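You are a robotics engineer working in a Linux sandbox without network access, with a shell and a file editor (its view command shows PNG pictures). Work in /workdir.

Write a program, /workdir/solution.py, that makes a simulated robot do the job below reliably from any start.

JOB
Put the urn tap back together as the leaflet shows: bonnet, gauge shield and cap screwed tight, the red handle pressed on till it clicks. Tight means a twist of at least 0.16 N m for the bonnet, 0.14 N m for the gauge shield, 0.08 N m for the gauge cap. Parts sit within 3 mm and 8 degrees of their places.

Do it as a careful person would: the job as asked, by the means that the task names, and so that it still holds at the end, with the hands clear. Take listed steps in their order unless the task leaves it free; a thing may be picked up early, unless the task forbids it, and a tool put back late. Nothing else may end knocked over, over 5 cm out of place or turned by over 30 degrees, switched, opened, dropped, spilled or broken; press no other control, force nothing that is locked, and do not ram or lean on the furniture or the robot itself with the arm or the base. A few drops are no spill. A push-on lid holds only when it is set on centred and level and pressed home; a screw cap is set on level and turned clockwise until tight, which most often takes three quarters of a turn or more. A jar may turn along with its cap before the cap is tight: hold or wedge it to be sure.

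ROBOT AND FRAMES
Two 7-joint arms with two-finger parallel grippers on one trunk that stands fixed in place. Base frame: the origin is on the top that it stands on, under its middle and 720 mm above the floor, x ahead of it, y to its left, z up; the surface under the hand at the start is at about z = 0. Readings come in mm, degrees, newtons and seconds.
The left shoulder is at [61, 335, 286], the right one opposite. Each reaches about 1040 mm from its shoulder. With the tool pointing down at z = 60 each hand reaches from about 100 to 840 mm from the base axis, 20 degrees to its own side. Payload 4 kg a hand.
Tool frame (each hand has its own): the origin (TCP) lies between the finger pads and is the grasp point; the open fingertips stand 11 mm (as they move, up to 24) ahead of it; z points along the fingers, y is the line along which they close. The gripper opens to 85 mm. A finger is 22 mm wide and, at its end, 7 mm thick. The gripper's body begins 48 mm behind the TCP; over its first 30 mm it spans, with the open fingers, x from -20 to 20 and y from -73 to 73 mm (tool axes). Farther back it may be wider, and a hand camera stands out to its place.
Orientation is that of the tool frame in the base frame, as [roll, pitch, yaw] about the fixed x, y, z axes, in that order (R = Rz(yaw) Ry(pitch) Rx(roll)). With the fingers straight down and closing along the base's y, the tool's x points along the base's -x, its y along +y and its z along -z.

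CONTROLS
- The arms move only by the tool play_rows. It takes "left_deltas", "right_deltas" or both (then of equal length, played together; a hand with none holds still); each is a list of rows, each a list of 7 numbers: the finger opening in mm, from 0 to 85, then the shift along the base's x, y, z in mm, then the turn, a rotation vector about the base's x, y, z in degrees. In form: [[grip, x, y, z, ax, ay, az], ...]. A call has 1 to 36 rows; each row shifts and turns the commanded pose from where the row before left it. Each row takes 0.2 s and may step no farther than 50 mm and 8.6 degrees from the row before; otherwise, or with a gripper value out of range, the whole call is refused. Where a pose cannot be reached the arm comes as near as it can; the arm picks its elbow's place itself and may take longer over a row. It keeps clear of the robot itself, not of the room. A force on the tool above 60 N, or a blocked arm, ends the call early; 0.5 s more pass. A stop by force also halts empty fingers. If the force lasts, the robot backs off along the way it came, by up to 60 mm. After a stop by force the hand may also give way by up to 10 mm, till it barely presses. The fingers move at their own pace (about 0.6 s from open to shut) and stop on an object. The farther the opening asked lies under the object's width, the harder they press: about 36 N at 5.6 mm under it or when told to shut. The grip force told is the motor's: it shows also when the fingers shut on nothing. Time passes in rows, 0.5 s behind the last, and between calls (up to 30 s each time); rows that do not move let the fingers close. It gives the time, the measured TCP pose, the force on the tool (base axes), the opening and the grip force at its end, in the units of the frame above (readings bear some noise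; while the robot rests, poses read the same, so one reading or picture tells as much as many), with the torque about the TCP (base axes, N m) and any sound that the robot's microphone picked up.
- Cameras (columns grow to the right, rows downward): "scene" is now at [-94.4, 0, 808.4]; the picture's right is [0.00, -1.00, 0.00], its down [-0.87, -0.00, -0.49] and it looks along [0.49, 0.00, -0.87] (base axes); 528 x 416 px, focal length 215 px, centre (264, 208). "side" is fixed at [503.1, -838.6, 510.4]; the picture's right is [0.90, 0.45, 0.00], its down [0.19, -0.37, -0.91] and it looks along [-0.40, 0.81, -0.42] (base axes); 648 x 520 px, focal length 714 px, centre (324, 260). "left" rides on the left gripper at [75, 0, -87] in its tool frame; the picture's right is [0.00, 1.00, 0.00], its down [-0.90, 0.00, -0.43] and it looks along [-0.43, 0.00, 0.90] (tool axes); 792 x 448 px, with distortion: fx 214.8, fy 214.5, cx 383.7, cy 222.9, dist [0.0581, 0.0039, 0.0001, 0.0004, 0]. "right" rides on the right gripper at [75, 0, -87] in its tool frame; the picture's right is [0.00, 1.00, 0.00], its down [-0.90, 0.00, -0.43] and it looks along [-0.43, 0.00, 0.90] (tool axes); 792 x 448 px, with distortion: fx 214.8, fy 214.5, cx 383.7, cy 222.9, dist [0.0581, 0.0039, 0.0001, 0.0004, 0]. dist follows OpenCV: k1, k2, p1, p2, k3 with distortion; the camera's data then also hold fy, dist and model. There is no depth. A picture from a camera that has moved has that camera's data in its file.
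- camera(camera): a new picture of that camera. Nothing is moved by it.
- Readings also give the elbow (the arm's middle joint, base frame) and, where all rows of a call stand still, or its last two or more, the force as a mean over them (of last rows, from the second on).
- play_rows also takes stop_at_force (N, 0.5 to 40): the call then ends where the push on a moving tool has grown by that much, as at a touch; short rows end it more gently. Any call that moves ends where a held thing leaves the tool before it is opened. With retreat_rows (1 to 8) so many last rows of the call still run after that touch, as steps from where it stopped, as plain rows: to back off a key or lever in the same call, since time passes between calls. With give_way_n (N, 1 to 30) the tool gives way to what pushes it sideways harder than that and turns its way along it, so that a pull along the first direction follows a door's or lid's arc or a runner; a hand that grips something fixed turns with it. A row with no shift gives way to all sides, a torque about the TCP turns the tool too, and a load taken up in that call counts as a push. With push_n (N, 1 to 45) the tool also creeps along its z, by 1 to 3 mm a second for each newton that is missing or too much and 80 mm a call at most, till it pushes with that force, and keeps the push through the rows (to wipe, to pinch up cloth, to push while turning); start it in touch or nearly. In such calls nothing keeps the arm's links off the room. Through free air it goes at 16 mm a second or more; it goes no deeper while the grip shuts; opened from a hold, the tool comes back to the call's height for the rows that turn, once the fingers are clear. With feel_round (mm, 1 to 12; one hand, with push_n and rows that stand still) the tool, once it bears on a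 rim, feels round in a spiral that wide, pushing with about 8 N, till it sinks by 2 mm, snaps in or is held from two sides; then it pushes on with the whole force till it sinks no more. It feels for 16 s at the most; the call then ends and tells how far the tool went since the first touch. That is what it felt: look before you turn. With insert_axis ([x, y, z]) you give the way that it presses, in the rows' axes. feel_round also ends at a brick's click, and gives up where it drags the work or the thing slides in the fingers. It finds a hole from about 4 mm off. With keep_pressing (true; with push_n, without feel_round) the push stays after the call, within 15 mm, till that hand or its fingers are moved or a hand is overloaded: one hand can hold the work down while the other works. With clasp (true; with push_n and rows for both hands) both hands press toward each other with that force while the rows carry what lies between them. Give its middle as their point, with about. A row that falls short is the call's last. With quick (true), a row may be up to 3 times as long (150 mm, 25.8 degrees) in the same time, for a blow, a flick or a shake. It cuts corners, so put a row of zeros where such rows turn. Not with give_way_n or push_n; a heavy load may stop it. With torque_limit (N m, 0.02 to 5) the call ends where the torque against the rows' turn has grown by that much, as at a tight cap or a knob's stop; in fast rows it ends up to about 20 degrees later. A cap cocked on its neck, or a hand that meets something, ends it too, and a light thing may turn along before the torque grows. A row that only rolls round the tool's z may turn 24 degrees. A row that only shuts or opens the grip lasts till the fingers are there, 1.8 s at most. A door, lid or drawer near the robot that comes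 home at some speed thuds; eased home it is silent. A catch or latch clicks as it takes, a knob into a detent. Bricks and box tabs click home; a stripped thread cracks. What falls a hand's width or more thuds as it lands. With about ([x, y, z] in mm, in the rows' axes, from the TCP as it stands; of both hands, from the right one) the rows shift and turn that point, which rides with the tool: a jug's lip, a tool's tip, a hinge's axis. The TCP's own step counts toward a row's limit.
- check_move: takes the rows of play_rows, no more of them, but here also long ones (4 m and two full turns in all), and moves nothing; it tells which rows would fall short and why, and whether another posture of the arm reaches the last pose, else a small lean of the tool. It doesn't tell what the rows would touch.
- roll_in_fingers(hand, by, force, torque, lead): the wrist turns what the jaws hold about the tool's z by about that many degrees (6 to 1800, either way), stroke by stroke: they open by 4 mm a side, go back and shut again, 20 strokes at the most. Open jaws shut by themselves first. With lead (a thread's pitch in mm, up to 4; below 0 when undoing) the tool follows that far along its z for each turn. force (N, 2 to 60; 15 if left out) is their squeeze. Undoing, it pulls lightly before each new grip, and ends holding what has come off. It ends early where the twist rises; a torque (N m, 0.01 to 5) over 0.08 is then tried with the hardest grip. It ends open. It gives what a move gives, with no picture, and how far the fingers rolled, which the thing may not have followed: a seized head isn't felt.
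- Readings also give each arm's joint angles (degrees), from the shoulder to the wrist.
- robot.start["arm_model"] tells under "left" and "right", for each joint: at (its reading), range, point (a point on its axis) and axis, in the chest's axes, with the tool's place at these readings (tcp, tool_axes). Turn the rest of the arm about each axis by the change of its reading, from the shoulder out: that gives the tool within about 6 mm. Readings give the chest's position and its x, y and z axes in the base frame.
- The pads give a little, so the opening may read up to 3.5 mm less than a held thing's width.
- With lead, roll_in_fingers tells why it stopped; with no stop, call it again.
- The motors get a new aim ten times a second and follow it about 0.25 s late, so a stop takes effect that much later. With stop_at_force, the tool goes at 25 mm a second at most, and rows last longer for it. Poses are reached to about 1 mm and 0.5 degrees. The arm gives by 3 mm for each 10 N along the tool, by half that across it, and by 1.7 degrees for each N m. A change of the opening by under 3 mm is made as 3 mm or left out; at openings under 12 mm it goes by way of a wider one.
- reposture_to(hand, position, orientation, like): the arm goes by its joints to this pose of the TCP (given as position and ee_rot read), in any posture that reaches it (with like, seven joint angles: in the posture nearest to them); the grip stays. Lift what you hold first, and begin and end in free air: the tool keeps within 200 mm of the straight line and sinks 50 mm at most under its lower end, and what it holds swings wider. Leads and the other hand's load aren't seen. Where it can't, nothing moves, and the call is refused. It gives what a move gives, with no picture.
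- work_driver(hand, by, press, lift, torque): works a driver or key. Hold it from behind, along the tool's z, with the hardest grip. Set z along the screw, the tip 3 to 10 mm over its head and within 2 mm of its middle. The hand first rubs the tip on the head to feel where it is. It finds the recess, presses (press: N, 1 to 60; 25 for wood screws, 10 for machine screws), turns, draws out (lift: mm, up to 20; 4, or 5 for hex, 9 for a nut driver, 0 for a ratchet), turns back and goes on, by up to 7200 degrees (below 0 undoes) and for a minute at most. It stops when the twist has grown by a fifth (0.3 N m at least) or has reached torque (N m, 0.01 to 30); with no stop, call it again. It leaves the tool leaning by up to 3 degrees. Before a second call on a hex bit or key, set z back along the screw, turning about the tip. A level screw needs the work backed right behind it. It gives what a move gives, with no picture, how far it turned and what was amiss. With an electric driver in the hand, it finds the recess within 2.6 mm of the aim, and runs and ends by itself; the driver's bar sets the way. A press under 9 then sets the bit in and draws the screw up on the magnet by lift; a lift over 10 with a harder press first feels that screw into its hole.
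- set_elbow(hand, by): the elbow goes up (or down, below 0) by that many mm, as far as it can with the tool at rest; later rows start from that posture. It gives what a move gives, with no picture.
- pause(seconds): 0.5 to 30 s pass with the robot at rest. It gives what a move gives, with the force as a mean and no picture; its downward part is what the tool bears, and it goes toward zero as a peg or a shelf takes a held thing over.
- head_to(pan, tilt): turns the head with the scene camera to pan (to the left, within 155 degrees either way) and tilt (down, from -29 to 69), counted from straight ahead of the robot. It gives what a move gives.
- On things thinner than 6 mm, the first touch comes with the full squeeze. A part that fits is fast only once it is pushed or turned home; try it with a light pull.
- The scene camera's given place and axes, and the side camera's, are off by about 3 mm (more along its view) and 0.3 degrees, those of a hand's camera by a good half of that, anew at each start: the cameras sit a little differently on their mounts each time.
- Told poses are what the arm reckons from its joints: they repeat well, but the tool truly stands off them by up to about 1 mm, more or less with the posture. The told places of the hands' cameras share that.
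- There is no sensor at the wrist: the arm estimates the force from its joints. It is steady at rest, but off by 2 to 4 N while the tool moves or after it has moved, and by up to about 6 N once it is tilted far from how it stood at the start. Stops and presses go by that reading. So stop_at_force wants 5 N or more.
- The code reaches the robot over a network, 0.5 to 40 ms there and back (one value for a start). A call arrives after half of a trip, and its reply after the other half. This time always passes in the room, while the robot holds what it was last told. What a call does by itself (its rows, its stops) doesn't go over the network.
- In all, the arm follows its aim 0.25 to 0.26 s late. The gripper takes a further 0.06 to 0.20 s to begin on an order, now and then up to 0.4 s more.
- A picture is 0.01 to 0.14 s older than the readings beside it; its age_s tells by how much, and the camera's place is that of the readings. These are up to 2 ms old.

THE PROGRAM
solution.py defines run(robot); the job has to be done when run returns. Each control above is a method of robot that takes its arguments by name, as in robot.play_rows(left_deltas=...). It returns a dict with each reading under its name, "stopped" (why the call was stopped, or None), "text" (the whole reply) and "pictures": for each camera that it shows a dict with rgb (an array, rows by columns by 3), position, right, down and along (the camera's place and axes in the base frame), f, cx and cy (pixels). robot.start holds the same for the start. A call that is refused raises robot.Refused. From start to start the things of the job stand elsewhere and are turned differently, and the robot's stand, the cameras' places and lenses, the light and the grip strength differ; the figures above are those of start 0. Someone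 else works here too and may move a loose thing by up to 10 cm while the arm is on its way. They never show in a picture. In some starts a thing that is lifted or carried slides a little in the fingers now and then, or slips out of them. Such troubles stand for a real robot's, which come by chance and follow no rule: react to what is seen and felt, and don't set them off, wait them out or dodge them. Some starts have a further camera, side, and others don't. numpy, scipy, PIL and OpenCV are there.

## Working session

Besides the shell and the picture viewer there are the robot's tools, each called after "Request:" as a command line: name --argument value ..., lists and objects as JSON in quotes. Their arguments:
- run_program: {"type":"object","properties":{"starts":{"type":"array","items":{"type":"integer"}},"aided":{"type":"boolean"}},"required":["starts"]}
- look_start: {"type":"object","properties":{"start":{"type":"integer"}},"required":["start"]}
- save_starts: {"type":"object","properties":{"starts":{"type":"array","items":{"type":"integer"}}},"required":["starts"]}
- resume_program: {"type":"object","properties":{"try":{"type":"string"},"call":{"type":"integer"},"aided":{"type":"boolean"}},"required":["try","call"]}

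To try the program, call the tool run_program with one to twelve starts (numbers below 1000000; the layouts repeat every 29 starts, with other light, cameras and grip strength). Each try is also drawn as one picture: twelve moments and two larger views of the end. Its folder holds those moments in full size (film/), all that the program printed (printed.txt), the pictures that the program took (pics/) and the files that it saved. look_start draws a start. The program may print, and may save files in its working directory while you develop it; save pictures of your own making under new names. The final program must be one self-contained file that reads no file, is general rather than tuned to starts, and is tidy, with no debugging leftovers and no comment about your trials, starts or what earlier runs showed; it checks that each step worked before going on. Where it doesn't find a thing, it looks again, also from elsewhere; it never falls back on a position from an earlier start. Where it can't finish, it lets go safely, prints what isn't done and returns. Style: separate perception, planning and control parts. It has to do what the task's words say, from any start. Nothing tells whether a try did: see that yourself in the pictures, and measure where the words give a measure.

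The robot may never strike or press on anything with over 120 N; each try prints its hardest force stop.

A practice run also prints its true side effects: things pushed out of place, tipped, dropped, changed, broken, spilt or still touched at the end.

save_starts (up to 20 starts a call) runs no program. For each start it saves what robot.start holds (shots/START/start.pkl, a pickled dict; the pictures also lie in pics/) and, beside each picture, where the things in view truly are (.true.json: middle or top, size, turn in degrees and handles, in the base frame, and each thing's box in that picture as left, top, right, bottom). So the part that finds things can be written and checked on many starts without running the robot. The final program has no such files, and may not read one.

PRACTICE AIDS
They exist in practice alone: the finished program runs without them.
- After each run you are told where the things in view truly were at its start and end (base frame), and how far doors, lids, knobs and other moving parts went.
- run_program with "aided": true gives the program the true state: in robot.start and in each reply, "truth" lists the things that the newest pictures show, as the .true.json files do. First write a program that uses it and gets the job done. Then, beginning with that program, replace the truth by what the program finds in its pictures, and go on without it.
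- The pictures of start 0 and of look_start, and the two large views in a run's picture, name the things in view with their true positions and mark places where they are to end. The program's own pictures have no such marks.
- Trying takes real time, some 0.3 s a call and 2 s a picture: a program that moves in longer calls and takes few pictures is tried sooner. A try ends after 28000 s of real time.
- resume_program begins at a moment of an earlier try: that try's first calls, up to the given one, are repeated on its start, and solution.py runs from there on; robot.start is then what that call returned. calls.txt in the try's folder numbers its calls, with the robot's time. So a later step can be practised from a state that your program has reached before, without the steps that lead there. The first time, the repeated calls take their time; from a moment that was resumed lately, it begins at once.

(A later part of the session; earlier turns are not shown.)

```bash
cd /workdir && cat src/g_find.py
```

```text
def tilt_of(pose):
    """0 for an upright thing, 90 for one that lies, 180 for one upside down."""
    return 90 * round(angle_between(pose.axis, Z) / 90)


def yaw_of(pose):
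    return bearing(pose.axis if tilt_of(pose) == 90 else pose.R[:, 0])


def postures(kind):
    """The ways in which a thing can rest on the table: its tilt, its turn end for end, and whether it is on edge."""
    if kind is TAP or kind is BLOCK:
        return [(0, 0, False)] + [(0, 180, False)] * (kind is BLOCK)
    return ([(0, 0, False), (90, 0, False)] + [(90, 180, False), (180, 0, False)] * (not kind.two_ended)
            + [(90, 0, True), (90, 180, True)] * (not kind.round))


def silhouette_colour(kind, pose, views):
    """How well a thing in this pose would have its colour in the pictures."""
    shares = []
    for view in views:
        mask = view.draw(np.zeros_like(view.covered), kind.shape.placed(pose)) > view.covered
        if mask.any():
            shares.append(likeness(view, kind.colour)[mask].mean() / 255)
    return np.mean(shares) if shares else 0.0


def footprint_peaks(kind, tilt, views, favour, count=4):
    """Places and yaws where a patch of a thing's colour, as large as its footprint, has bare table round it."""
    def mean_over(mask, values):
        return cv2.filter2D(values, -1, np.float32(mask / mask.sum()), borderType=cv2.BORDER_CONSTANT)

    corners = kind.resting(tilt).apply(kind.shape.corners)
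    level = min(kind.level, 0.7 * corners[:, 2].max())
    patch, bare = colour_map(views, kind.colour, level), bare_map(views, 0.6 * level)
    outline = cv2.convexHull(np.float32(corners[:, :2]))[:, 0]
    reach = int(np.hypot(*outline.T).max() / CELL) + 8
    responses, yaws = [], [0] if kind.round and tilt != 90 else np.arange(0, 360 if kind is TAP else 180, 10)
    for yaw in yaws:
        inside = np.zeros((2 * reach + 1,) * 2, np.uint8)
        cells = outline @ turn(Z, yaw)[:2, :2].T / CELL + reach
        cv2.fillConvexPoly(inside, np.int32(cells[:, ::-1] * 8), 1, shift=3)
        near, far = (cv2.dilate(inside, np.ones((n, n))) for n in (7, 13))
        contrast = mean_over(inside, patch) - mean_over(near - inside, patch)
        responses.append(contrast * (0.1 + mean_over(far - near, bare) ** 2))
    response, which, peaks = favour * np.max(responses, 0), np.argmax(responses, 0), []
    least = max(0.04, 0.3 * response.max())
    while len(peaks) < count and response.max() > least:
        cell = np.unravel_index(response.argmax(), response.shape)
        peaks.append((GROUND[cell], yaws[which[cell]], response[cell]))
        response[level_distance(GROUND, GROUND[cell]) < min(reach * CELL, 60)] = 0
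    return peaks


def nearest_views(views, points, count=3):
    """The nearest views that show a fair share of some points."""
    seeing = [view for view in views if view.shows(points).mean() > 0.4]
    return sorted(seeing, key=lambda view: np.linalg.norm(view.pose.p - points.mean(0)))[:count]


def settle(kind, guess, views, reach, turns):
    """Fit a thing that rests on the table, from a guess that may be off by reach and turned by up to turns."""
    middle = guess.apply(kind.middle)
    views = nearest_views(views, guess.apply(kind.shape.corners))
    if not views:
        return Match(guess)
    if kind.round and tilt_of(guess) != 90:
        turns = 0.0
    pixel = np.linalg.norm(views[0].pose.p - middle) / views[0].focal[0]
    guesses = [guess.turned(turn(Z, yaw), middle) for yaw in np.linspace(-turns, turns, 2 * int(0.8 * turns ** 0.5) + 1)]
    guess = shift_search(kind.shape, guesses, views, level_shifts(reach, max(pixel, reach / 10)))
    match = fit(kind.shape, guess, views, (3, 3, 0.5, 0, 0, min(turns, 5)), kind.middle, reaches=(2, 1.5, 1.2, 1.2))
    match.colour = silhouette_colour(kind, match.pose, views)
    return match


def candidates(kind, views, favour):
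    """Matches for a thing anywhere on the table; favour is a map of how likely each place is."""
    matches, peaks = [], {}
    for tilt, flip, on_edge in postures(kind):
        if tilt not in peaks:
            peaks[tilt] = footprint_peaks(kind, tilt, views, favour)
        for place, yaw, response in peaks[tilt]:
            guess = kind.resting(tilt, place, yaw + flip, on_edge)
            matches.append(settle(kind, guess, views, 8, 8 if kind.long else 30))
            matches[-1].footprint = response * (0.7 if tilt and not kind.long else 1)
    return [match for match in matches if match.convincing]


def close_match(kind, believed, views):
    """The best match near a believed pose, in whichever posture the thing may have been mistaken for that."""
    lies, matches = tilt_of(believed) == 90, []
    for tilt, flip, on_edge in postures(kind):
        if (tilt == 90) == lies or not kind.long:
            guess = kind.resting(tilt, believed.apply(kind.middle), yaw_of(believed) + flip, on_edge)
            matches.append(settle(kind, guess, views, 10, (8 if lies else 30) if kind.long else 90))
            matches[-1].score += 0.03 * (angle_between(guess.axis, believed.axis) < 6)
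    return max(matches, key=lambda match: match.score * (match.colour + 0.1) ** 0.5)


ROOM_CELL, ROOM_MOST = 2 * CELL, 60.0


def clutter_heights(views, occupied):
    """A map of how high unknown things may stand.

    Navy plates are stands with a post on them; large pale things are leaflets, which slope up and away.
    """
    def patches(colour, least, size):
        mask = ndimage.binary_closing(occupied & (colour_map(views, colour, 0) > least), np.ones((5, 5)))
        return ndimage.binary_opening(ndimage.binary_fill_holes(mask), np.ones((size, size)))

    occupied = ndimage.binary_opening(ndimage.binary_fill_holes(occupied), np.ones((4, 4)))
    leaflets = ndimage.binary_dilation(patches("white", 0.3, 36), iterations=8) & occupied
    slopes = np.minimum(1.8 * CELL * np.cumsum(leaflets, 0), 270) * leaflets
    return np.max([45 * occupied, 180 * patches("navy", 0.15, 24), slopes], axis=0)


def distance_grid(heights):
    """For each cell of the room, its distance from what a map of heights shows; exact up to 20 cells."""
    level = np.dstack([cv2.distanceTransform(np.uint8(z >= heights), cv2.DIST_L2, cv2.DIST_MASK_PRECISE)
                       for z in np.arange(0, 375, ROOM_CELL)]).clip(0, 99)
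    grid = level.copy()
    for up in range(1, 21):
        np.minimum(grid[..., up:], np.hypot(level[..., :-up], up), out=grid[..., up:])
    return (grid - 1) * ROOM_CELL


class Scene:
    """What is believed to stand where."""

    def __init__(self, feet):
        self.fixed = [(MAST, at())] + [(ARM_FOOT, Pose(foot)) for foot in feet]
        self.tap = self.block = None
        self.free = self.clutter = None  # a map of the free mat, and a grid of distances from unknown things
        self.loose, self.fitted = {}, {}  # poses of the parts that are not yet in the tap, and of those that are
        self.ruled_out = []  # parts, each with a place where a close look showed something else

    def assembly(self, but=None):
        """Shapes and poses of the tap and of what is in it."""
        parts = [(PARTS[name].shape, pose) for name, pose in self.fitted.items() if name != but]
        return [(TAP.shape, self.tap)] + parts if self.tap else []

    def things(self, but=None):
        """Shapes and poses of all that is known."""
        parts = [(PARTS[name].shape, pose) for name, pose in self.loose.items() if name != but]
        return self.fixed + self.assembly(but) + parts + [(BLOCK.shape, self.block)] * bool(self.block)

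    def apart(self, views, but=None):
        """The views, less what the known things stand in front of."""
        hulls = [hull for shape, pose in self.things(but) for hull in shape.placed(pose)]
        return [view.cover(hulls) for view in views]

    def in_tap(self, shape, pose, but=None):
        """A shape less the edges that the tap and its parts hide when it has this pose."""
        for other, place in self.assembly(but):
            if other is not shape:
                shape = shape.behind(other, pose.inverse() @ place)
        return shape

    def from_clutter(self, points):
        """How far points are from the nearest unknown thing."""
        cells = np.moveaxis((points - GROUND[0, 0]) / ROOM_CELL, -1, 0)
        return ndimage.map_coordinates(self.clutter, cells, order=1, mode="nearest")

    def room(self, points, but=None):
        """How far points are from the nearest thing, up to ROOM_MOST."""
        room = np.minimum(self.from_clutter(points), ROOM_MOST)
        for shape, pose in self.things(but):
            corners = pose.apply(shape.corners)
            near = ((points > corners.min(0) - ROOM_MOST) & (points < corners.max(0) + ROOM_MOST)).all(-1)
            if near.any():
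                room[near] = np.minimum(room[near], shape.distance(pose.local(points[near])))
        return room

    def survey(self, views):
        """Find anew, in pictures of the whole table, all that is loose on it."""
        self.loose, self.block = {}, None
        self.tap = self.tap or self.search(TAP, views, 250 * X)
        if not self.tap:
            return
        self.block = self.search(BLOCK, views, self.tap.p)
        if "tube" not in self.fitted and (pose := self.tube_in_block(views)):
            self.loose["tube"] = pose
        for name in PARTS:
            if name not in self.fitted and name not in self.loose:
                self.find(name, views, self.tap.p)
        views = self.apart(views)
        bare = bare_map(views, 0) * (colour_map(views, "white", 0) < 0.8)
        self.free = (bare == 1) & (colour_map(views, "mat", 0) > 0.2)
        self.clutter = distance_grid(ndimage.maximum_filter(clutter_heights(views, bare == 0), 2)[::2, ::2])

    def search(self, kind, views, near):
        """The likeliest pose of a thing on the table, or None."""
        def merit(match):
            place = match.pose.apply(kind.middle)
            doubts = sum(other is kind and level_distance(place, there) < 20 for other, there in self.ruled_out)
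            return match.score * match.colour * match.footprint * 0.3 ** doubts

        matches = candidates(kind, self.apart(views), 1 / (1 + (level_distance(GROUND, near) / 520) ** 4))
        return max(matches, key=merit).pose if matches else None

    def find(self, name, views, near):
        """Search the pictures for a part."""
        pose = name == "tube" and self.tube_in_block(views) or self.search(PARTS[name], views, near)
        if pose:
            self.loose[name] = pose

    def tube_in_block(self, views):
        """The tube's pose if it stands in the draining block, else None."""
        if not self.block:
            return None
        guess = self.block @ TUBE_IN_BLOCK
        shape = PARTS["tube"].shape.only(lambda points, eye: points[:, 2] > 40)
        match = fit(shape, guess, nearest_views(views, guess.apply([[0, 0, 90]])), (0.6, 0.6, 0.3, 0.5, 0.5, 0), reaches=(2, 1.5, 1.2))
        return match.pose if match.score > 0.08 else None

    def sight(self, name, views):
        """Correct a loose part's pose from close pictures; forget it if the last of them does not show it.

        If it has moved, the older pictures are taken out of the list.
        """
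        kind, believed, newest = PARTS[name], self.loose.pop(name), views[-1:]
        if name == "tube" and self.block and level_distance(believed.p, self.block.p) < 30 and not tilt_of(believed):
            block, self.block = self.block, None
            match = settle(BLOCK, block, self.apart(newest), 6, 4)
            if match.convincing:
                self.block = fit(BLOCK.shape, match.pose, self.apart(views), (2, 2, 1, 0, 0, 2)).pose
            else:
                self.block = self.search(BLOCK, newest, block.p)
            self.find(name, views, believed.p)
        elif not nearest_views(self.apart(newest), believed.apply(kind.shape.corners)):
            self.loose[name] = believed
        elif (match := close_match(kind, believed, self.apart(newest))).convincing:
            if level_distance(match.pose.apply(kind.middle), believed.apply(kind.middle)) > 4.5:
                del views[:-1]
            if len(views) > 1:
                pose = close_match(kind, believed, self.apart(views)).pose
                spread = (2, 2, 1, 0, 0, 3 * (tilt_of(pose) == 90 or not kind.round))
                match = fit(kind.shape, pose, self.apart(views[-2:]), spread, kind.middle)
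            self.loose[name] = match.pose
        else:
            del views[:-1]
            self.rule_out(name, believed)
            self.find(name, newest, believed.p)

    def rule_out(self, name, pose):
        """Note that what was taken for a part did not turn out to be it."""
        self.ruled_out.append((PARTS[name], pose.apply(PARTS[name].middle)))

    def match_in_tap(self, name, guess, views):
        """The pose of a part on its way into the tap, which may sit higher than guessed; None if it is not seen."""
        kind, shape = PARTS[name], self.in_tap(PARTS[name].shape, guess, name)
        shifts = np.vstack([level_shifts(min(3 + z / 2, 7), 1) + z * Z for z in range(-2, 18)])
        match = fit(shape, shift_search(shape, [guess], views, shifts), views, (1, 1, 1.5, 2, 2, 4 * (not kind.round)),
                    kind.middle, reaches=(2, 1.5, 1.2))
        match.colour = silhouette_colour(kind, match.pose, views)
        self.dbg = match
        faint = kind.colour in ("metal", "glass")
        seen = match.score > (0.45 if kind.long else 0.3) and match.colour > 0.12 if faint else match.convincing
        return match.pose if seen else None

    def sight_fitted(self, step, views):
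        """Note where a part is that may be in the tap; tells whether it sits in its place. The last view looks straight down."""
        name, home = step.part, self.tap @ at(step.x, 0, step.home)
        self.loose.pop(name, None)
        if step.sunk:
            face = home.apply(ring_samples(PARTS[name].width / 2 - 2, PARTS[name].height, 1)[0])
            lit, shaded = (sampled(views[-1], colour, face)[0].mean() > 0.6 for colour in (PARTS[name].colour, "rust"))
            pose = self.match_in_tap(name, home.at_height(step.rests - 4), views) if lit else home if shaded else None
        else:
            pose = self.match_in_tap(name, home, views)
        if pose and pose.p[2] < home.p[2] + step.slack and level_distance(pose.p, home.p) < 6:
            self.fitted[name] = home
        elif pose:
            self.loose[name] = pose
        return name in self.fitted

    def sight_target(self, step, views):
        """Where a part's underside has to be as it first meets something, and where as it comes to rest."""
        shape = self.in_tap(TAP.shape, self.tap)
        guess = shift_search(shape, [Pose(self.tap.p * LEVEL, turn(Z, yaw_of(self.tap)))], views, level_shifts(4, 0.8))
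        self.tap = tap = fit(shape, guess, views, (2, 2, 1.5, 0.15, 0.15, 1), [step.x, 0, 60], reaches=(2, 1.5, 1.2)).pose
        rim = shape.only(lambda points, eye: (level_distance(points, step.x * X) < 16) & (points[:, 2] > 50))
        tap = fit(rim, tap, views, (0.7, 0.7, 0.3, 0, 0, 0), reaches=(1.5, 1.2)).pose
        meets, rests = tap.apply([[step.x, 0, step.meets], [step.x, 0, step.rests]])
        if step.over and PARTS[step.over].colour != "glass":
            kind, guess = PARTS[step.over], tap @ at(step.x, 0, step_of(step.over).home)
            top = self.in_tap(kind.shape, guess, step.over).only(lambda points, eye: points[:, 2] > kind.height - 12)
            guess = shift_search(top, [guess], views, level_shifts(1.5 + kind.height / 12, 0.5))
            place = fit(top, guess, views, (1, 1, 0.4, 0, 0, 0), reaches=(1.5, 1.2, 1.2)).pose.p
            meets = place * LEVEL + meets[2] * Z
        return meets, rests if step.centred else meets * LEVEL + rests[2] * Z

    def sight_load(self, load, view, tool, opening):
        """Correct the pose of a part in the fingers if a picture clearly shows it elsewhere; tells whether it does."""
        held, kind, view = load.pose, load.kind, view.seen_from(tool)
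        shape = self.in_tap(kind.shape, tool @ held).finer()
        if kind.soft:
            shape = shape.only(lambda points, eye: abs(held.apply(points)[:, 1]) < 0.3 * opening)
        pads, axes = fingertips(opening) * Z, np.column_stack([np.cross(Y, held.axis), Y, held.axis])

        def best(guesses, shifts, slack):
            if not kind.round:
                guesses = [guess.turned(turn(guess.axis, angle)) for guess in guesses for angle in range(-16, 17, 8)]
            guess = shift_search(shape, guesses, [view], shifts)
            return fit(shape, guess, [view], (0.4, 0.3, slack, 0.3, 1.5 * slack, 4 * (not kind.round)), guess.local(pads), axes,
                       reaches=(2, 1.5, 1.2))

        there = best([held], np.zeros((1, 3)), 0.5)
        moved = best([held.turned(turn(Y, angle), pads) for angle in (range(-12, 13, 3) if kind.long else [0])],
                     np.outer(np.arange(-16, 16.1, 0.5), -tool.R[2]), 1.0)
        self.dbg = there, moved
        slid = moved.score > there.score + 0.2 and moved.evidence > 1.5 * there.evidence and moved.score > 0.5
        if slid:
            load.pose = moved.pose
        return slid
```

```bash
cd /workdir && cat src/a_geometry.py src/b_shapes.py src/c_models.py
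```

```text
"""Reassemble the urn tap with a two-armed robot, in the order of its leaflet.

Lengths are in mm, angles in degrees, places in the robot's base frame unless said otherwise.
Sections: geometry and models, perception, planning, control, the job.
"""
from contextlib import suppress
from copy import copy
from dataclasses import dataclass, field
from functools import reduce
from itertools import accumulate, chain, cycle, islice, product
from types import SimpleNamespace

import cv2
import numpy as np
from scipy import ndimage
from scipy.spatial.transform import Rotation

# ======================================================================================
# Geometry
# ======================================================================================

HANDS = ("left", "right")
X, Y, Z = np.eye(3)
LEVEL = X + Y


def unit(v):
    v = np.asarray(v, float)
    return v / np.maximum(np.linalg.norm(v, axis=-1, keepdims=True), 1e-12)


def turn(axis, degrees):
    """Rotation matrix about an axis."""
    return Rotation.from_rotvec(unit(axis) * np.radians(degrees)).as_matrix()


def heading(degrees):
    """Level unit vector."""
    return np.array([np.cos(np.radians(degrees)), np.sin(np.radians(degrees)), 0.0])


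def bearing(v):
    return np.degrees(np.arctan2(v[1], v[0]))


def wrap(degrees, period=360.0):
    return (degrees + period / 2) % period - period / 2


def level_distance(a, b):
    return np.linalg.norm((a - b) * LEVEL, axis=-1)


def angle_between(a, b):
    return np.degrees(np.arccos(np.clip(unit(a) @ unit(b), -1, 1)))


def swing(a, b):
    """The shortest rotation that takes direction a to direction b."""
    axis = np.cross(a, b)
    if np.linalg.norm(axis) < 1e-9:
        axis = np.cross(a, X if abs(a[0]) < 0.9 else Y)
    return turn(axis, angle_between(a, b))


@dataclass(frozen=True)
class Pose:
    """A frame: origin p, and axes as the columns of R."""
    p: np.ndarray
    R: np.ndarray = field(default_factory=lambda: np.eye(3))

    def __matmul__(self, other):
        return Pose(self.p + self.R @ other.p, self.R @ other.R)

    def inverse(self):
        return Pose(-self.R.T @ self.p, self.R.T)

    def apply(self, points):
        return np.asarray(points, float) @ self.R.T + self.p

    def local(self, points):
        return (np.asarray(points, float) - self.p) @ self.R

    def shifted(self, by):
        return Pose(self.p + by, self.R)

    def turned(self, R, about=None):
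        about = self.p if about is None else about
        return Pose(about + R @ (self.p - about), R @ self.R)

    def toward(self, other, share):
        """The pose that far along the straight way to another."""
        spin = Rotation.from_matrix(other.R @ self.R.T).as_rotvec()
        return Pose(self.p + share * (other.p - self.p), Rotation.from_rotvec(share * spin).as_matrix() @ self.R)

    def gap(self, other):
        """Distance and angle to another pose."""
        return np.linalg.norm(other.p - self.p), np.degrees(Rotation.from_matrix(other.R @ self.R.T).magnitude())

    def at_height(self, z):
        return Pose(self.p * LEVEL + z * Z, self.R)

    def backed(self, by):
        """The pose drawn back along its own z."""
        return self.shifted(-by * self.axis)

    @property
    def axis(self):
        return self.R[:, 2]


def at(x=0.0, y=0.0, z=0.0, R=np.eye(3)):
    return Pose(np.array([x, y, z], float), R)


def tool_down(yaw):
    """Tool axes with the fingers straight down and the hand's camera on the side that yaw names."""
    return np.column_stack([heading(yaw), heading(yaw - 90), -Z])


# ======================================================================================
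# Shapes
# ======================================================================================


def line_samples(a, b, spacing):
    """Points along a straight edge, with their tangents."""
    a, b = np.asarray(a, float), np.asarray(b, float)
    n = max(int(np.linalg.norm(b - a) / spacing), 1)
    return a + (np.arange(n)[:, None] + 0.5) / n * (b - a), np.tile(unit(b - a), (n, 1))


def ring_samples(radius, height, spacing):
    """Points round a circle about z, with their tangents."""
    a = np.linspace(0, 2 * np.pi, max(int(2 * np.pi * radius / spacing), 12), endpoint=False)
    return (np.column_stack([radius * np.cos(a), radius * np.sin(a), np.full(len(a), height)]),
            np.column_stack([-np.sin(a), np.cos(a), 0 * a]))


def joined(samples):
    return tuple(np.concatenate(column) for column in zip(*samples))


def box_distance(beyond):
    """Distance from a box, given how far points lie beyond it in each direction; below 0 inside."""
    return np.linalg.norm(np.maximum(beyond, 0), axis=-1) + np.minimum(beyond.max(-1), 0)


class Lathe:
    """A body turned about z. Outline and bore are lists of (height, radius), from below."""

    def __init__(self, outline, bore=(), rings=None, sides=True):
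        self.outline = np.array(outline, float)
        self.bore = np.array(bore, float).reshape(-1, 2)
        ends = self.outline[[0, -1], 0]
        self.rings = rings or list(outline) + [(h, r) for h, r in bore if h in ends]
        self.sides = sides

    def radius(self, height):
        return np.interp(height, *self.outline.T, left=-1, right=-1)

    def inside(self, points):
        r, h = np.hypot(points[..., 0], points[..., 1]), points[..., 2]
        solid = r < self.radius(h)
        return solid & (r > np.interp(h, *self.bore.T, left=-1, right=-1)) if len(self.bore) else solid

    def distance(self, points):
        """From points to the cylinder that encloses it."""
        h = points[..., 2]
        return box_distance(np.stack([np.hypot(points[..., 0], points[..., 1]) - self.outline[:, 1].max(),
                                      np.maximum(self.outline[0, 0] - h, h - self.outline[-1, 0])], -1))

    def edges(self, eye, spacing):
        """The sharp rings, and the lines where the side turns away from an eye."""
        samples = [ring_samples(r, h, spacing) for h, r in self.rings]
        for (h0, r0), (h1, r1) in zip(self.outline, self.outline[1:]):
            if self.sides and h1 - h0 > spacing:
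                cosine = (r0 + (r1 - r0) / (h1 - h0) * (eye[2] - h0)) / max(np.hypot(*eye[:2]), 1e-6)
                for side in (-1, 1) if abs(cosine) < 1 else ():
                    out = heading(bearing(eye) + side * np.degrees(np.arccos(cosine)))
                    samples.append(line_samples(r0 * out + h0 * Z, r1 * out + h1 * Z, spacing))
        return joined(samples)

    def hulls(self):
        """Convex pieces, each as its corner points."""
        around = np.array([heading(a) for a in range(0, 360, 20)])
        return [np.vstack([r0 * around + h0 * Z, r1 * around + h1 * Z])
                for (h0, r0), (h1, r1) in zip(self.outline, self.outline[1:]) if h1 > h0]


class Block:
    """A box from corner low to corner high; its width along x may flare toward the top."""

    def __init__(self, low, high, flare=0.0):
        self.low, self.high, self.flare = np.array(low, float), np.array(high, float), flare
        self.corners = np.array([[x + side * flare * top, y, z] for side, x in ((-1, low[0]), (1, high[0]))
                                 for y in (low[1], high[1]) for top, z in enumerate((low[2], high[2]))], float)

    def inside(self, points):
        more = self.flare * (points[..., 2:] - self.low[2]) / (self.high[2] - self.low[2]) * X
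        return ((points > self.low - more) & (points < self.high + more)).all(-1)

    def distance(self, points):
        return box_distance(np.maximum(self.corners.min(0) - points, points - self.corners.max(0)))

    def skin(self, spacing):
        """Points that cover its faces."""
        grid = np.stack(np.meshgrid(*[np.linspace(a, b, int(np.ceil((b - a) / spacing)) + 1)
                                      for a, b in zip(self.low, self.high)]), -1).reshape(-1, 3)
        return grid[((grid == self.low) | (grid == self.high)).any(1)]

    def edges(self, eye, spacing):
        return joined(line_samples(self.corners[i], self.corners[i | bit], spacing)
                      for i in range(8) for bit in (1, 2, 4) if not i & bit)

    def hulls(self):
        return [self.corners]


class Shape:
    """A thing made of pieces, each with its pose. Plain pieces hide edges but show none."""

    def __init__(self, *pieces, plain=(), spacing=1.2):
        def posed(group):
            return [piece if isinstance(piece, tuple) else (piece, at()) for piece in group]
        self.drawn, self.spacing, self.filters = posed(pieces), spacing, []
        self.pieces = self.drawn + posed(plain)
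        self.hulls = [pose.apply(hull) for piece, pose in self.pieces for hull in piece.hulls()]
        self.corners = np.vstack(self.hulls)

    def inside(self, points):
        return np.any([piece.inside(pose.local(points)) for piece, pose in self.pieces], axis=0)

    def distance(self, points):
        return np.min([piece.distance(pose.local(points)) for piece, pose in self.pieces], axis=0)

    def placed(self, pose):
        """Its convex pieces when it has this pose."""
        return [pose.apply(hull) for hull in self.hulls]

    def hides(self, points, eye):
        """Whether the thing stands between points and an eye."""
        steps = np.concatenate([np.arange(0.7, 12, 1.2), np.arange(12, 130, 2.5)])
        return self.inside(points[:, None] + unit(eye - points)[:, None] * steps[:, None]).any(1)

    def only(self, wanted):
        """The same shape, showing only the edge points for which wanted(points, eye) holds."""
        shape = copy(self)
        shape.filters = self.filters + [wanted]
        return shape

    def finer(self):
        """The same shape with twice as many edge points, for a close look."""
        shape = copy(self)
        shape.spacing = self.spacing / 2
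        return shape

    def behind(self, other, pose):
        """The same shape, less the edges that another one hides, whose pose is given in this one's frame."""
        return self.only(lambda points, eye: ~other.hides(pose.local(points), pose.local(eye)))

    def edges(self, eye):
        """Points and tangents of the edges that an eye sees."""
        samples = []
        for piece, pose in self.drawn:
            points, tangents = piece.edges(pose.local(eye), self.spacing)
            samples.append((pose.apply(points), tangents @ pose.R.T))
        points, tangents = joined(samples)
        for wanted in self.filters + [lambda points, eye: ~self.hides(points, eye)]:
            kept = wanted(points, eye)
            points, tangents = points[kept], tangents[kept]
        return points, tangents


# ======================================================================================
# Models of the tap, its parts and the robot
# ======================================================================================


def ring(radius, low, high, bore=None):
    """An upright cylinder of which only the top face gives sharp edges."""
    return Lathe([(low, radius), (high, radius)], [(high - 26, bore), (high, bore)] if bore else (),
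                 rings=[(high, r) for r in (radius, bore) if r], sides=False)


@dataclass
class Kind:
    """What is known of a thing beforehand. Its frame has the origin in the middle of its underside."""
    label: str
    shape: Shape
    colour: str
    grip: float = 0.0  # the fingertips' height on it when it is taken from straight above
    waists: tuple = ()  # the heights at which it can be taken in any other way, the best first
    squeeze: float = 0.0  # the opening to ask for
    dip: float = 0.0  # how far its axis slopes when it lies
    two_ended: bool = False  # either end may be up
    soft: bool = False  # it gives between the fingers
    level: float = 99.0  # its colour is looked for no higher than this

    def __post_init__(self):
        corners = self.shape.corners
        self.height = corners[:, 2].max()
        self.middle = self.height / 2 * Z
        self.round = all(isinstance(piece, Lathe) for piece, _ in self.shape.pieces)
        self.long = np.ptp(corners, axis=0).max() > 45

    def girth(self, height):
        """Across it at a height."""
        return 2 * self.shape.corners[abs(self.shape.corners[:, 2] - height) < 9, 0].max(
            initial=self.shape.pieces[0][0].radius(height))

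    @property
    def width(self):
        """Across it where it is taken from straight above."""
        return self.girth(self.waists[0]) if self.round else 2 * self.shape.pieces[1][0].high[1]

    def resting(self, tilt, place=(0, 0), yaw=0.0, on_edge=False):
        """Its pose on the table, upright (0), lying (90) or upside down (180), with its middle over a place."""
        flat = tilt == 90 and not on_edge
        R = turn(Z, yaw) @ turn(Y, tilt + self.dip * flat) @ turn(Z, 90 * flat)
        return Pose(np.array([*(place[:2] - (R @ self.middle)[:2]), -(self.shape.corners @ R[2]).min()]), R)


WIDE_RIM, NARROW_RIM, NARROW_X = 72.0, 90.0, 67.9  # the tap's frame stands under its wide socket, x along the pipe

TAP = Kind("tap body", Shape(
    Block([-33.9, -33.4, 0], [135, 33.4, 6.5]), Block([106.5, -19.5, 7], [117.3, 19.5, 71.5]),
    ring(15.3, 40, WIDE_RIM, 12.1), (ring(11.9, 40, NARROW_RIM, 8.1), at(NARROW_X)),
    *[(ring(4.7, 6, 12), at(x, y)) for x in (-24.1, 126.8) for y in (-25, 25)],
    plain=[(Lathe([(0, 11), (105, 11)]), at(z=48, R=turn(Y, 90))), Block([96, -16, 32], [106, 16, 64]),
           Lathe([(18, 8), (40, 8)])], spacing=2.0), "navy", level=6)
BLOCK = Kind("draining block", Shape(Block([-50, -20, 0], [50, 20, 18]), (ring(4.2, 6, 18), at(-25)),
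                                     (ring(7.5, 6, 18), at(25)), spacing=2.0), "white")
TUBE_IN_BLOCK = at(25, 0, 4)

PARTS = dict(  # in the order in which they are looked for, the plainest to see first
    bonnet=Kind("bonnet", Shape(Lathe(
        [(0, 20.2), (23, 20.3), (41.5, 14)], [(0, 16.5), (14, 16.5), (28, 4.6), (41.5, 4.6)],
        rings=[(0, 20.2), (0, 16.5), (41.5, 14), (41.5, 4.6)])), "black", grip=8, waists=(14,), squeeze=30),
    cap=Kind("gauge cap", Shape(Lathe(
        [(0, 15.7), (13.5, 15.7), (15, 14.2)], [(0, 12.8), (11, 12.8)], rings=[(0, 15.7), (0, 12.8), (15, 14.2)])),
        "yellow", grip=3, waists=(9,)),
    cup=Kind("seat cup", Shape(Lathe([(0, 8.5), (3, 10.6), (22, 10.6)], [(6, 4.8), (22, 4.8)])),
             "blue", grip=14, waists=(16,), squeeze=16.5, soft=True),
    handle=Kind("tap handle", Shape(Lathe([(0, 10), (16.2, 10)], [(0, 5), (12, 5)]),
                                    Block([-6.9, -4.7, 16.2], [6.9, 4.7, 49.4], 3.7)), "red", grip=20, waists=(12, 42), dip=8.7),
    seal=Kind("gauge seal", Shape(Lathe([(0, 7), (8, 7)], [(0, 3), (8, 3)]), spacing=0.8),
              "orange", grip=4, waists=(6,), squeeze=8, two_ended=True, soft=True),
    stem=Kind("valve stem", Shape(Lathe(
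        [(0, 3.1), (2, 4), (14, 4), (14, 7.9), (17.3, 7.9), (17.3, 4), (50.7, 4), (52.5, 3.1)],
        rings=[(0, 3.1), (14, 7.9), (17.3, 7.9), (17.3, 4), (52.3, 3.3)])), "green", grip=30, waists=(38,), dip=6.7, level=12),
    shield=Kind("gauge shield", Shape(Lathe(
        [(0, 15.8), (14, 15.8), (14, 11.8), (96, 11.8)], [(0, 12.5), (10, 12.5), (10, 8.5), (96, 8.5)])),
        "metal", grip=76, waists=(81, 55, 7), dip=2.8),
    spring=Kind("valve spring", Shape(Lathe([(0, 7.2), (16, 7.2)], [(0, 5.3), (16, 5.3)])),
                "metal", grip=4, waists=(10,), squeeze=8, two_ended=True),
    tube=Kind("sight tube", Shape(Lathe([(0, 7), (100, 7)], [(0, 5.3), (100, 5.3)])),
              "glass", grip=76, waists=(85, 50), squeeze=10, two_ended=True),
)


@dataclass(frozen=True)
class Step:
    """One picture of the leaflet: a part, its place along the pipe, and the heights of its underside on its way in."""
    part: str
    x: float
    meets: float  # where it first has to fit into or over something
    rests: float  # where it is let go, or its thread begins
    home: float  # where it ends
    over: str = ""  # the part that it has to fit first; otherwise that is the socket
    centred: float = 0.0  # where it has to be over the socket's middle, if that differs
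    torque: float = 0.0  # the twist that it is screwed down with, N m
    clicks: bool = False
    play: float = 2.5  # how far above where it rests it may stop and still be in
    slack: float = 3.0  # how far above its place it may seem to be in a picture
    sunk: bool = False  # it ends out of the light, deep in its socket

    @property
    def clears(self):
        """The height of what stands in its place before it."""
        return step_of(self.over).home + PARTS[self.over].height if self.over else self.meets


STEPS = (Step("cup", 0, WIDE_RIM, 58.5, 57.5),
         Step("stem", 0, 79.5, 66, 65.5, over="cup", slack=3.5),
         Step("spring", 0, 118, 85, 83, over="stem", slack=5),
         Step("bonnet", 0, 80.5, 69.5, 64.3, over="stem", centred=73, torque=0.3),
         Step("handle", 0, 118, 109, 106, over="stem", clicks=True, slack=6),
         Step("seal", NARROW_X, NARROW_RIM, 86.3, 66, play=1.4, sunk=True),
         Step("tube", NARROW_X, NARROW_RIM, 74.3, 74, slack=7),
         Step("shield", NARROW_X, 165, 88, 82, over="tube", centred=94, torque=0.3),
         Step("cap", NARROW_X, 178, 177, 172, over="shield", torque=0.2))


def step_of(name):
    return next(step for step in STEPS if step.part == name)


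MAST = Shape(Lathe([(0, 50), (45, 50)]), Lathe([(45, 38), (85, 38)]), Block([-105, -27, 85], [77, 27, 105]),
             (Lathe([(0, 18), (660, 18)]), at(z=105, R=turn(Y, -14))))
ARM_FOOT = Shape(Lathe([(0, 48), (290, 48)]))

CAMERA_OFFSET, PAD_HALF = 75.0, 11.0  # along the tool's x
HAND_BODY = np.vstack(
    [block.skin(14) for block in (Block([20, -17, -116], [99, 17, -78]), Block([-64, -25, -119], [-38, 25, -76]),
                                  Block([-45, -48, -174], [79, 48, -141]))]
    + [ring_samples(44 if z > -170 else 54, z, 22)[0] for z in range(-95, -370, -22)])
FINGER_EDGES = np.array([
    [[10.32, 48.62, 8.04], [9.83, 42.35, 8.48]], [[8.15, 42.65, 10.84], [-4.46, 42.65, 11.04]],
    [[-11.2, 42.65, 5.08], [-11.26, 42.65, -23.98]], [[10.17, 49.48, 2.24], [11.1, 48.51, 7.34]],
    [[6.67, 55.95, -21.04], [6.93, 55.62, -5.07]], [[16.74, 33.31, -62.78], [16.71, 40.26, -54.6]],
    [[9.62, 14.66, -48.32], [9.47, 7.72, -48.25]], [[9.65, 6.94, -48.6], [9.55, 0.95, -50.16]],
    [[6.19, 66.94, -32.74], [6.69, 60.49, -30.93]], [[-12.43, 62.28, -39.45], [-12.41, 60.82, -50.65]],
    [[7.62, 22.65, -53.93], [7.76, 20.14, -51.74]], [[7.53, 19.47, -51.19], [7.52, 16.09, -49.72]],
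    [[11.52, 72.04, -56.12], [11.49, 74.04, -40.6]]])


def fingertips(opening):
    """How far the fingertips stand ahead of the TCP."""
    return np.sqrt(57.5 ** 2 - (37 - (85.4 - opening) / 2) ** 2) - 33


def finger_blocks(opening):
    """Pads, knuckles and links of both fingers, in the tool frame."""
    tip, y = fingertips(opening), opening / 2
    one = [([-PAD_HALF, y, tip - 8], [PAD_HALF, y + 8, tip]), ([-PAD_HALF, y, tip - 38], [PAD_HALF, y + 13, tip - 8]),
           ([-20, y, tip - 58], [20, y + 32, tip - 38]), ([-20, 0, -95], [20, max(y + 32, 64), tip - 58])]
    return [Block(low, high) for low, high in one] + [
        Block([low[0], -high[1], low[2]], [high[0], -low[1], high[2]]) for low, high in one]


def hand_points(opening, load=None):
    """Points all over a hand and what it holds, in the tool frame."""
    points = [HAND_BODY] + [block.skin(8 if block.high[0] < 20 else 14) for block in finger_blocks(opening)]
    if load:
        points.append(load.pose.apply(load.kind.shape.corners[::2]))
    return np.vstack(points)


@dataclass
class Load:
    """A part in a hand, with its pose in the tool frame."""
    name: str
    pose: Pose
    last_place: np.ndarray = None  # of its middle in the room, while it was held

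    @property
    def kind(self):
        return PARTS[self.name]


class Trouble(Exception):
    """Something did not go as planned."""
```

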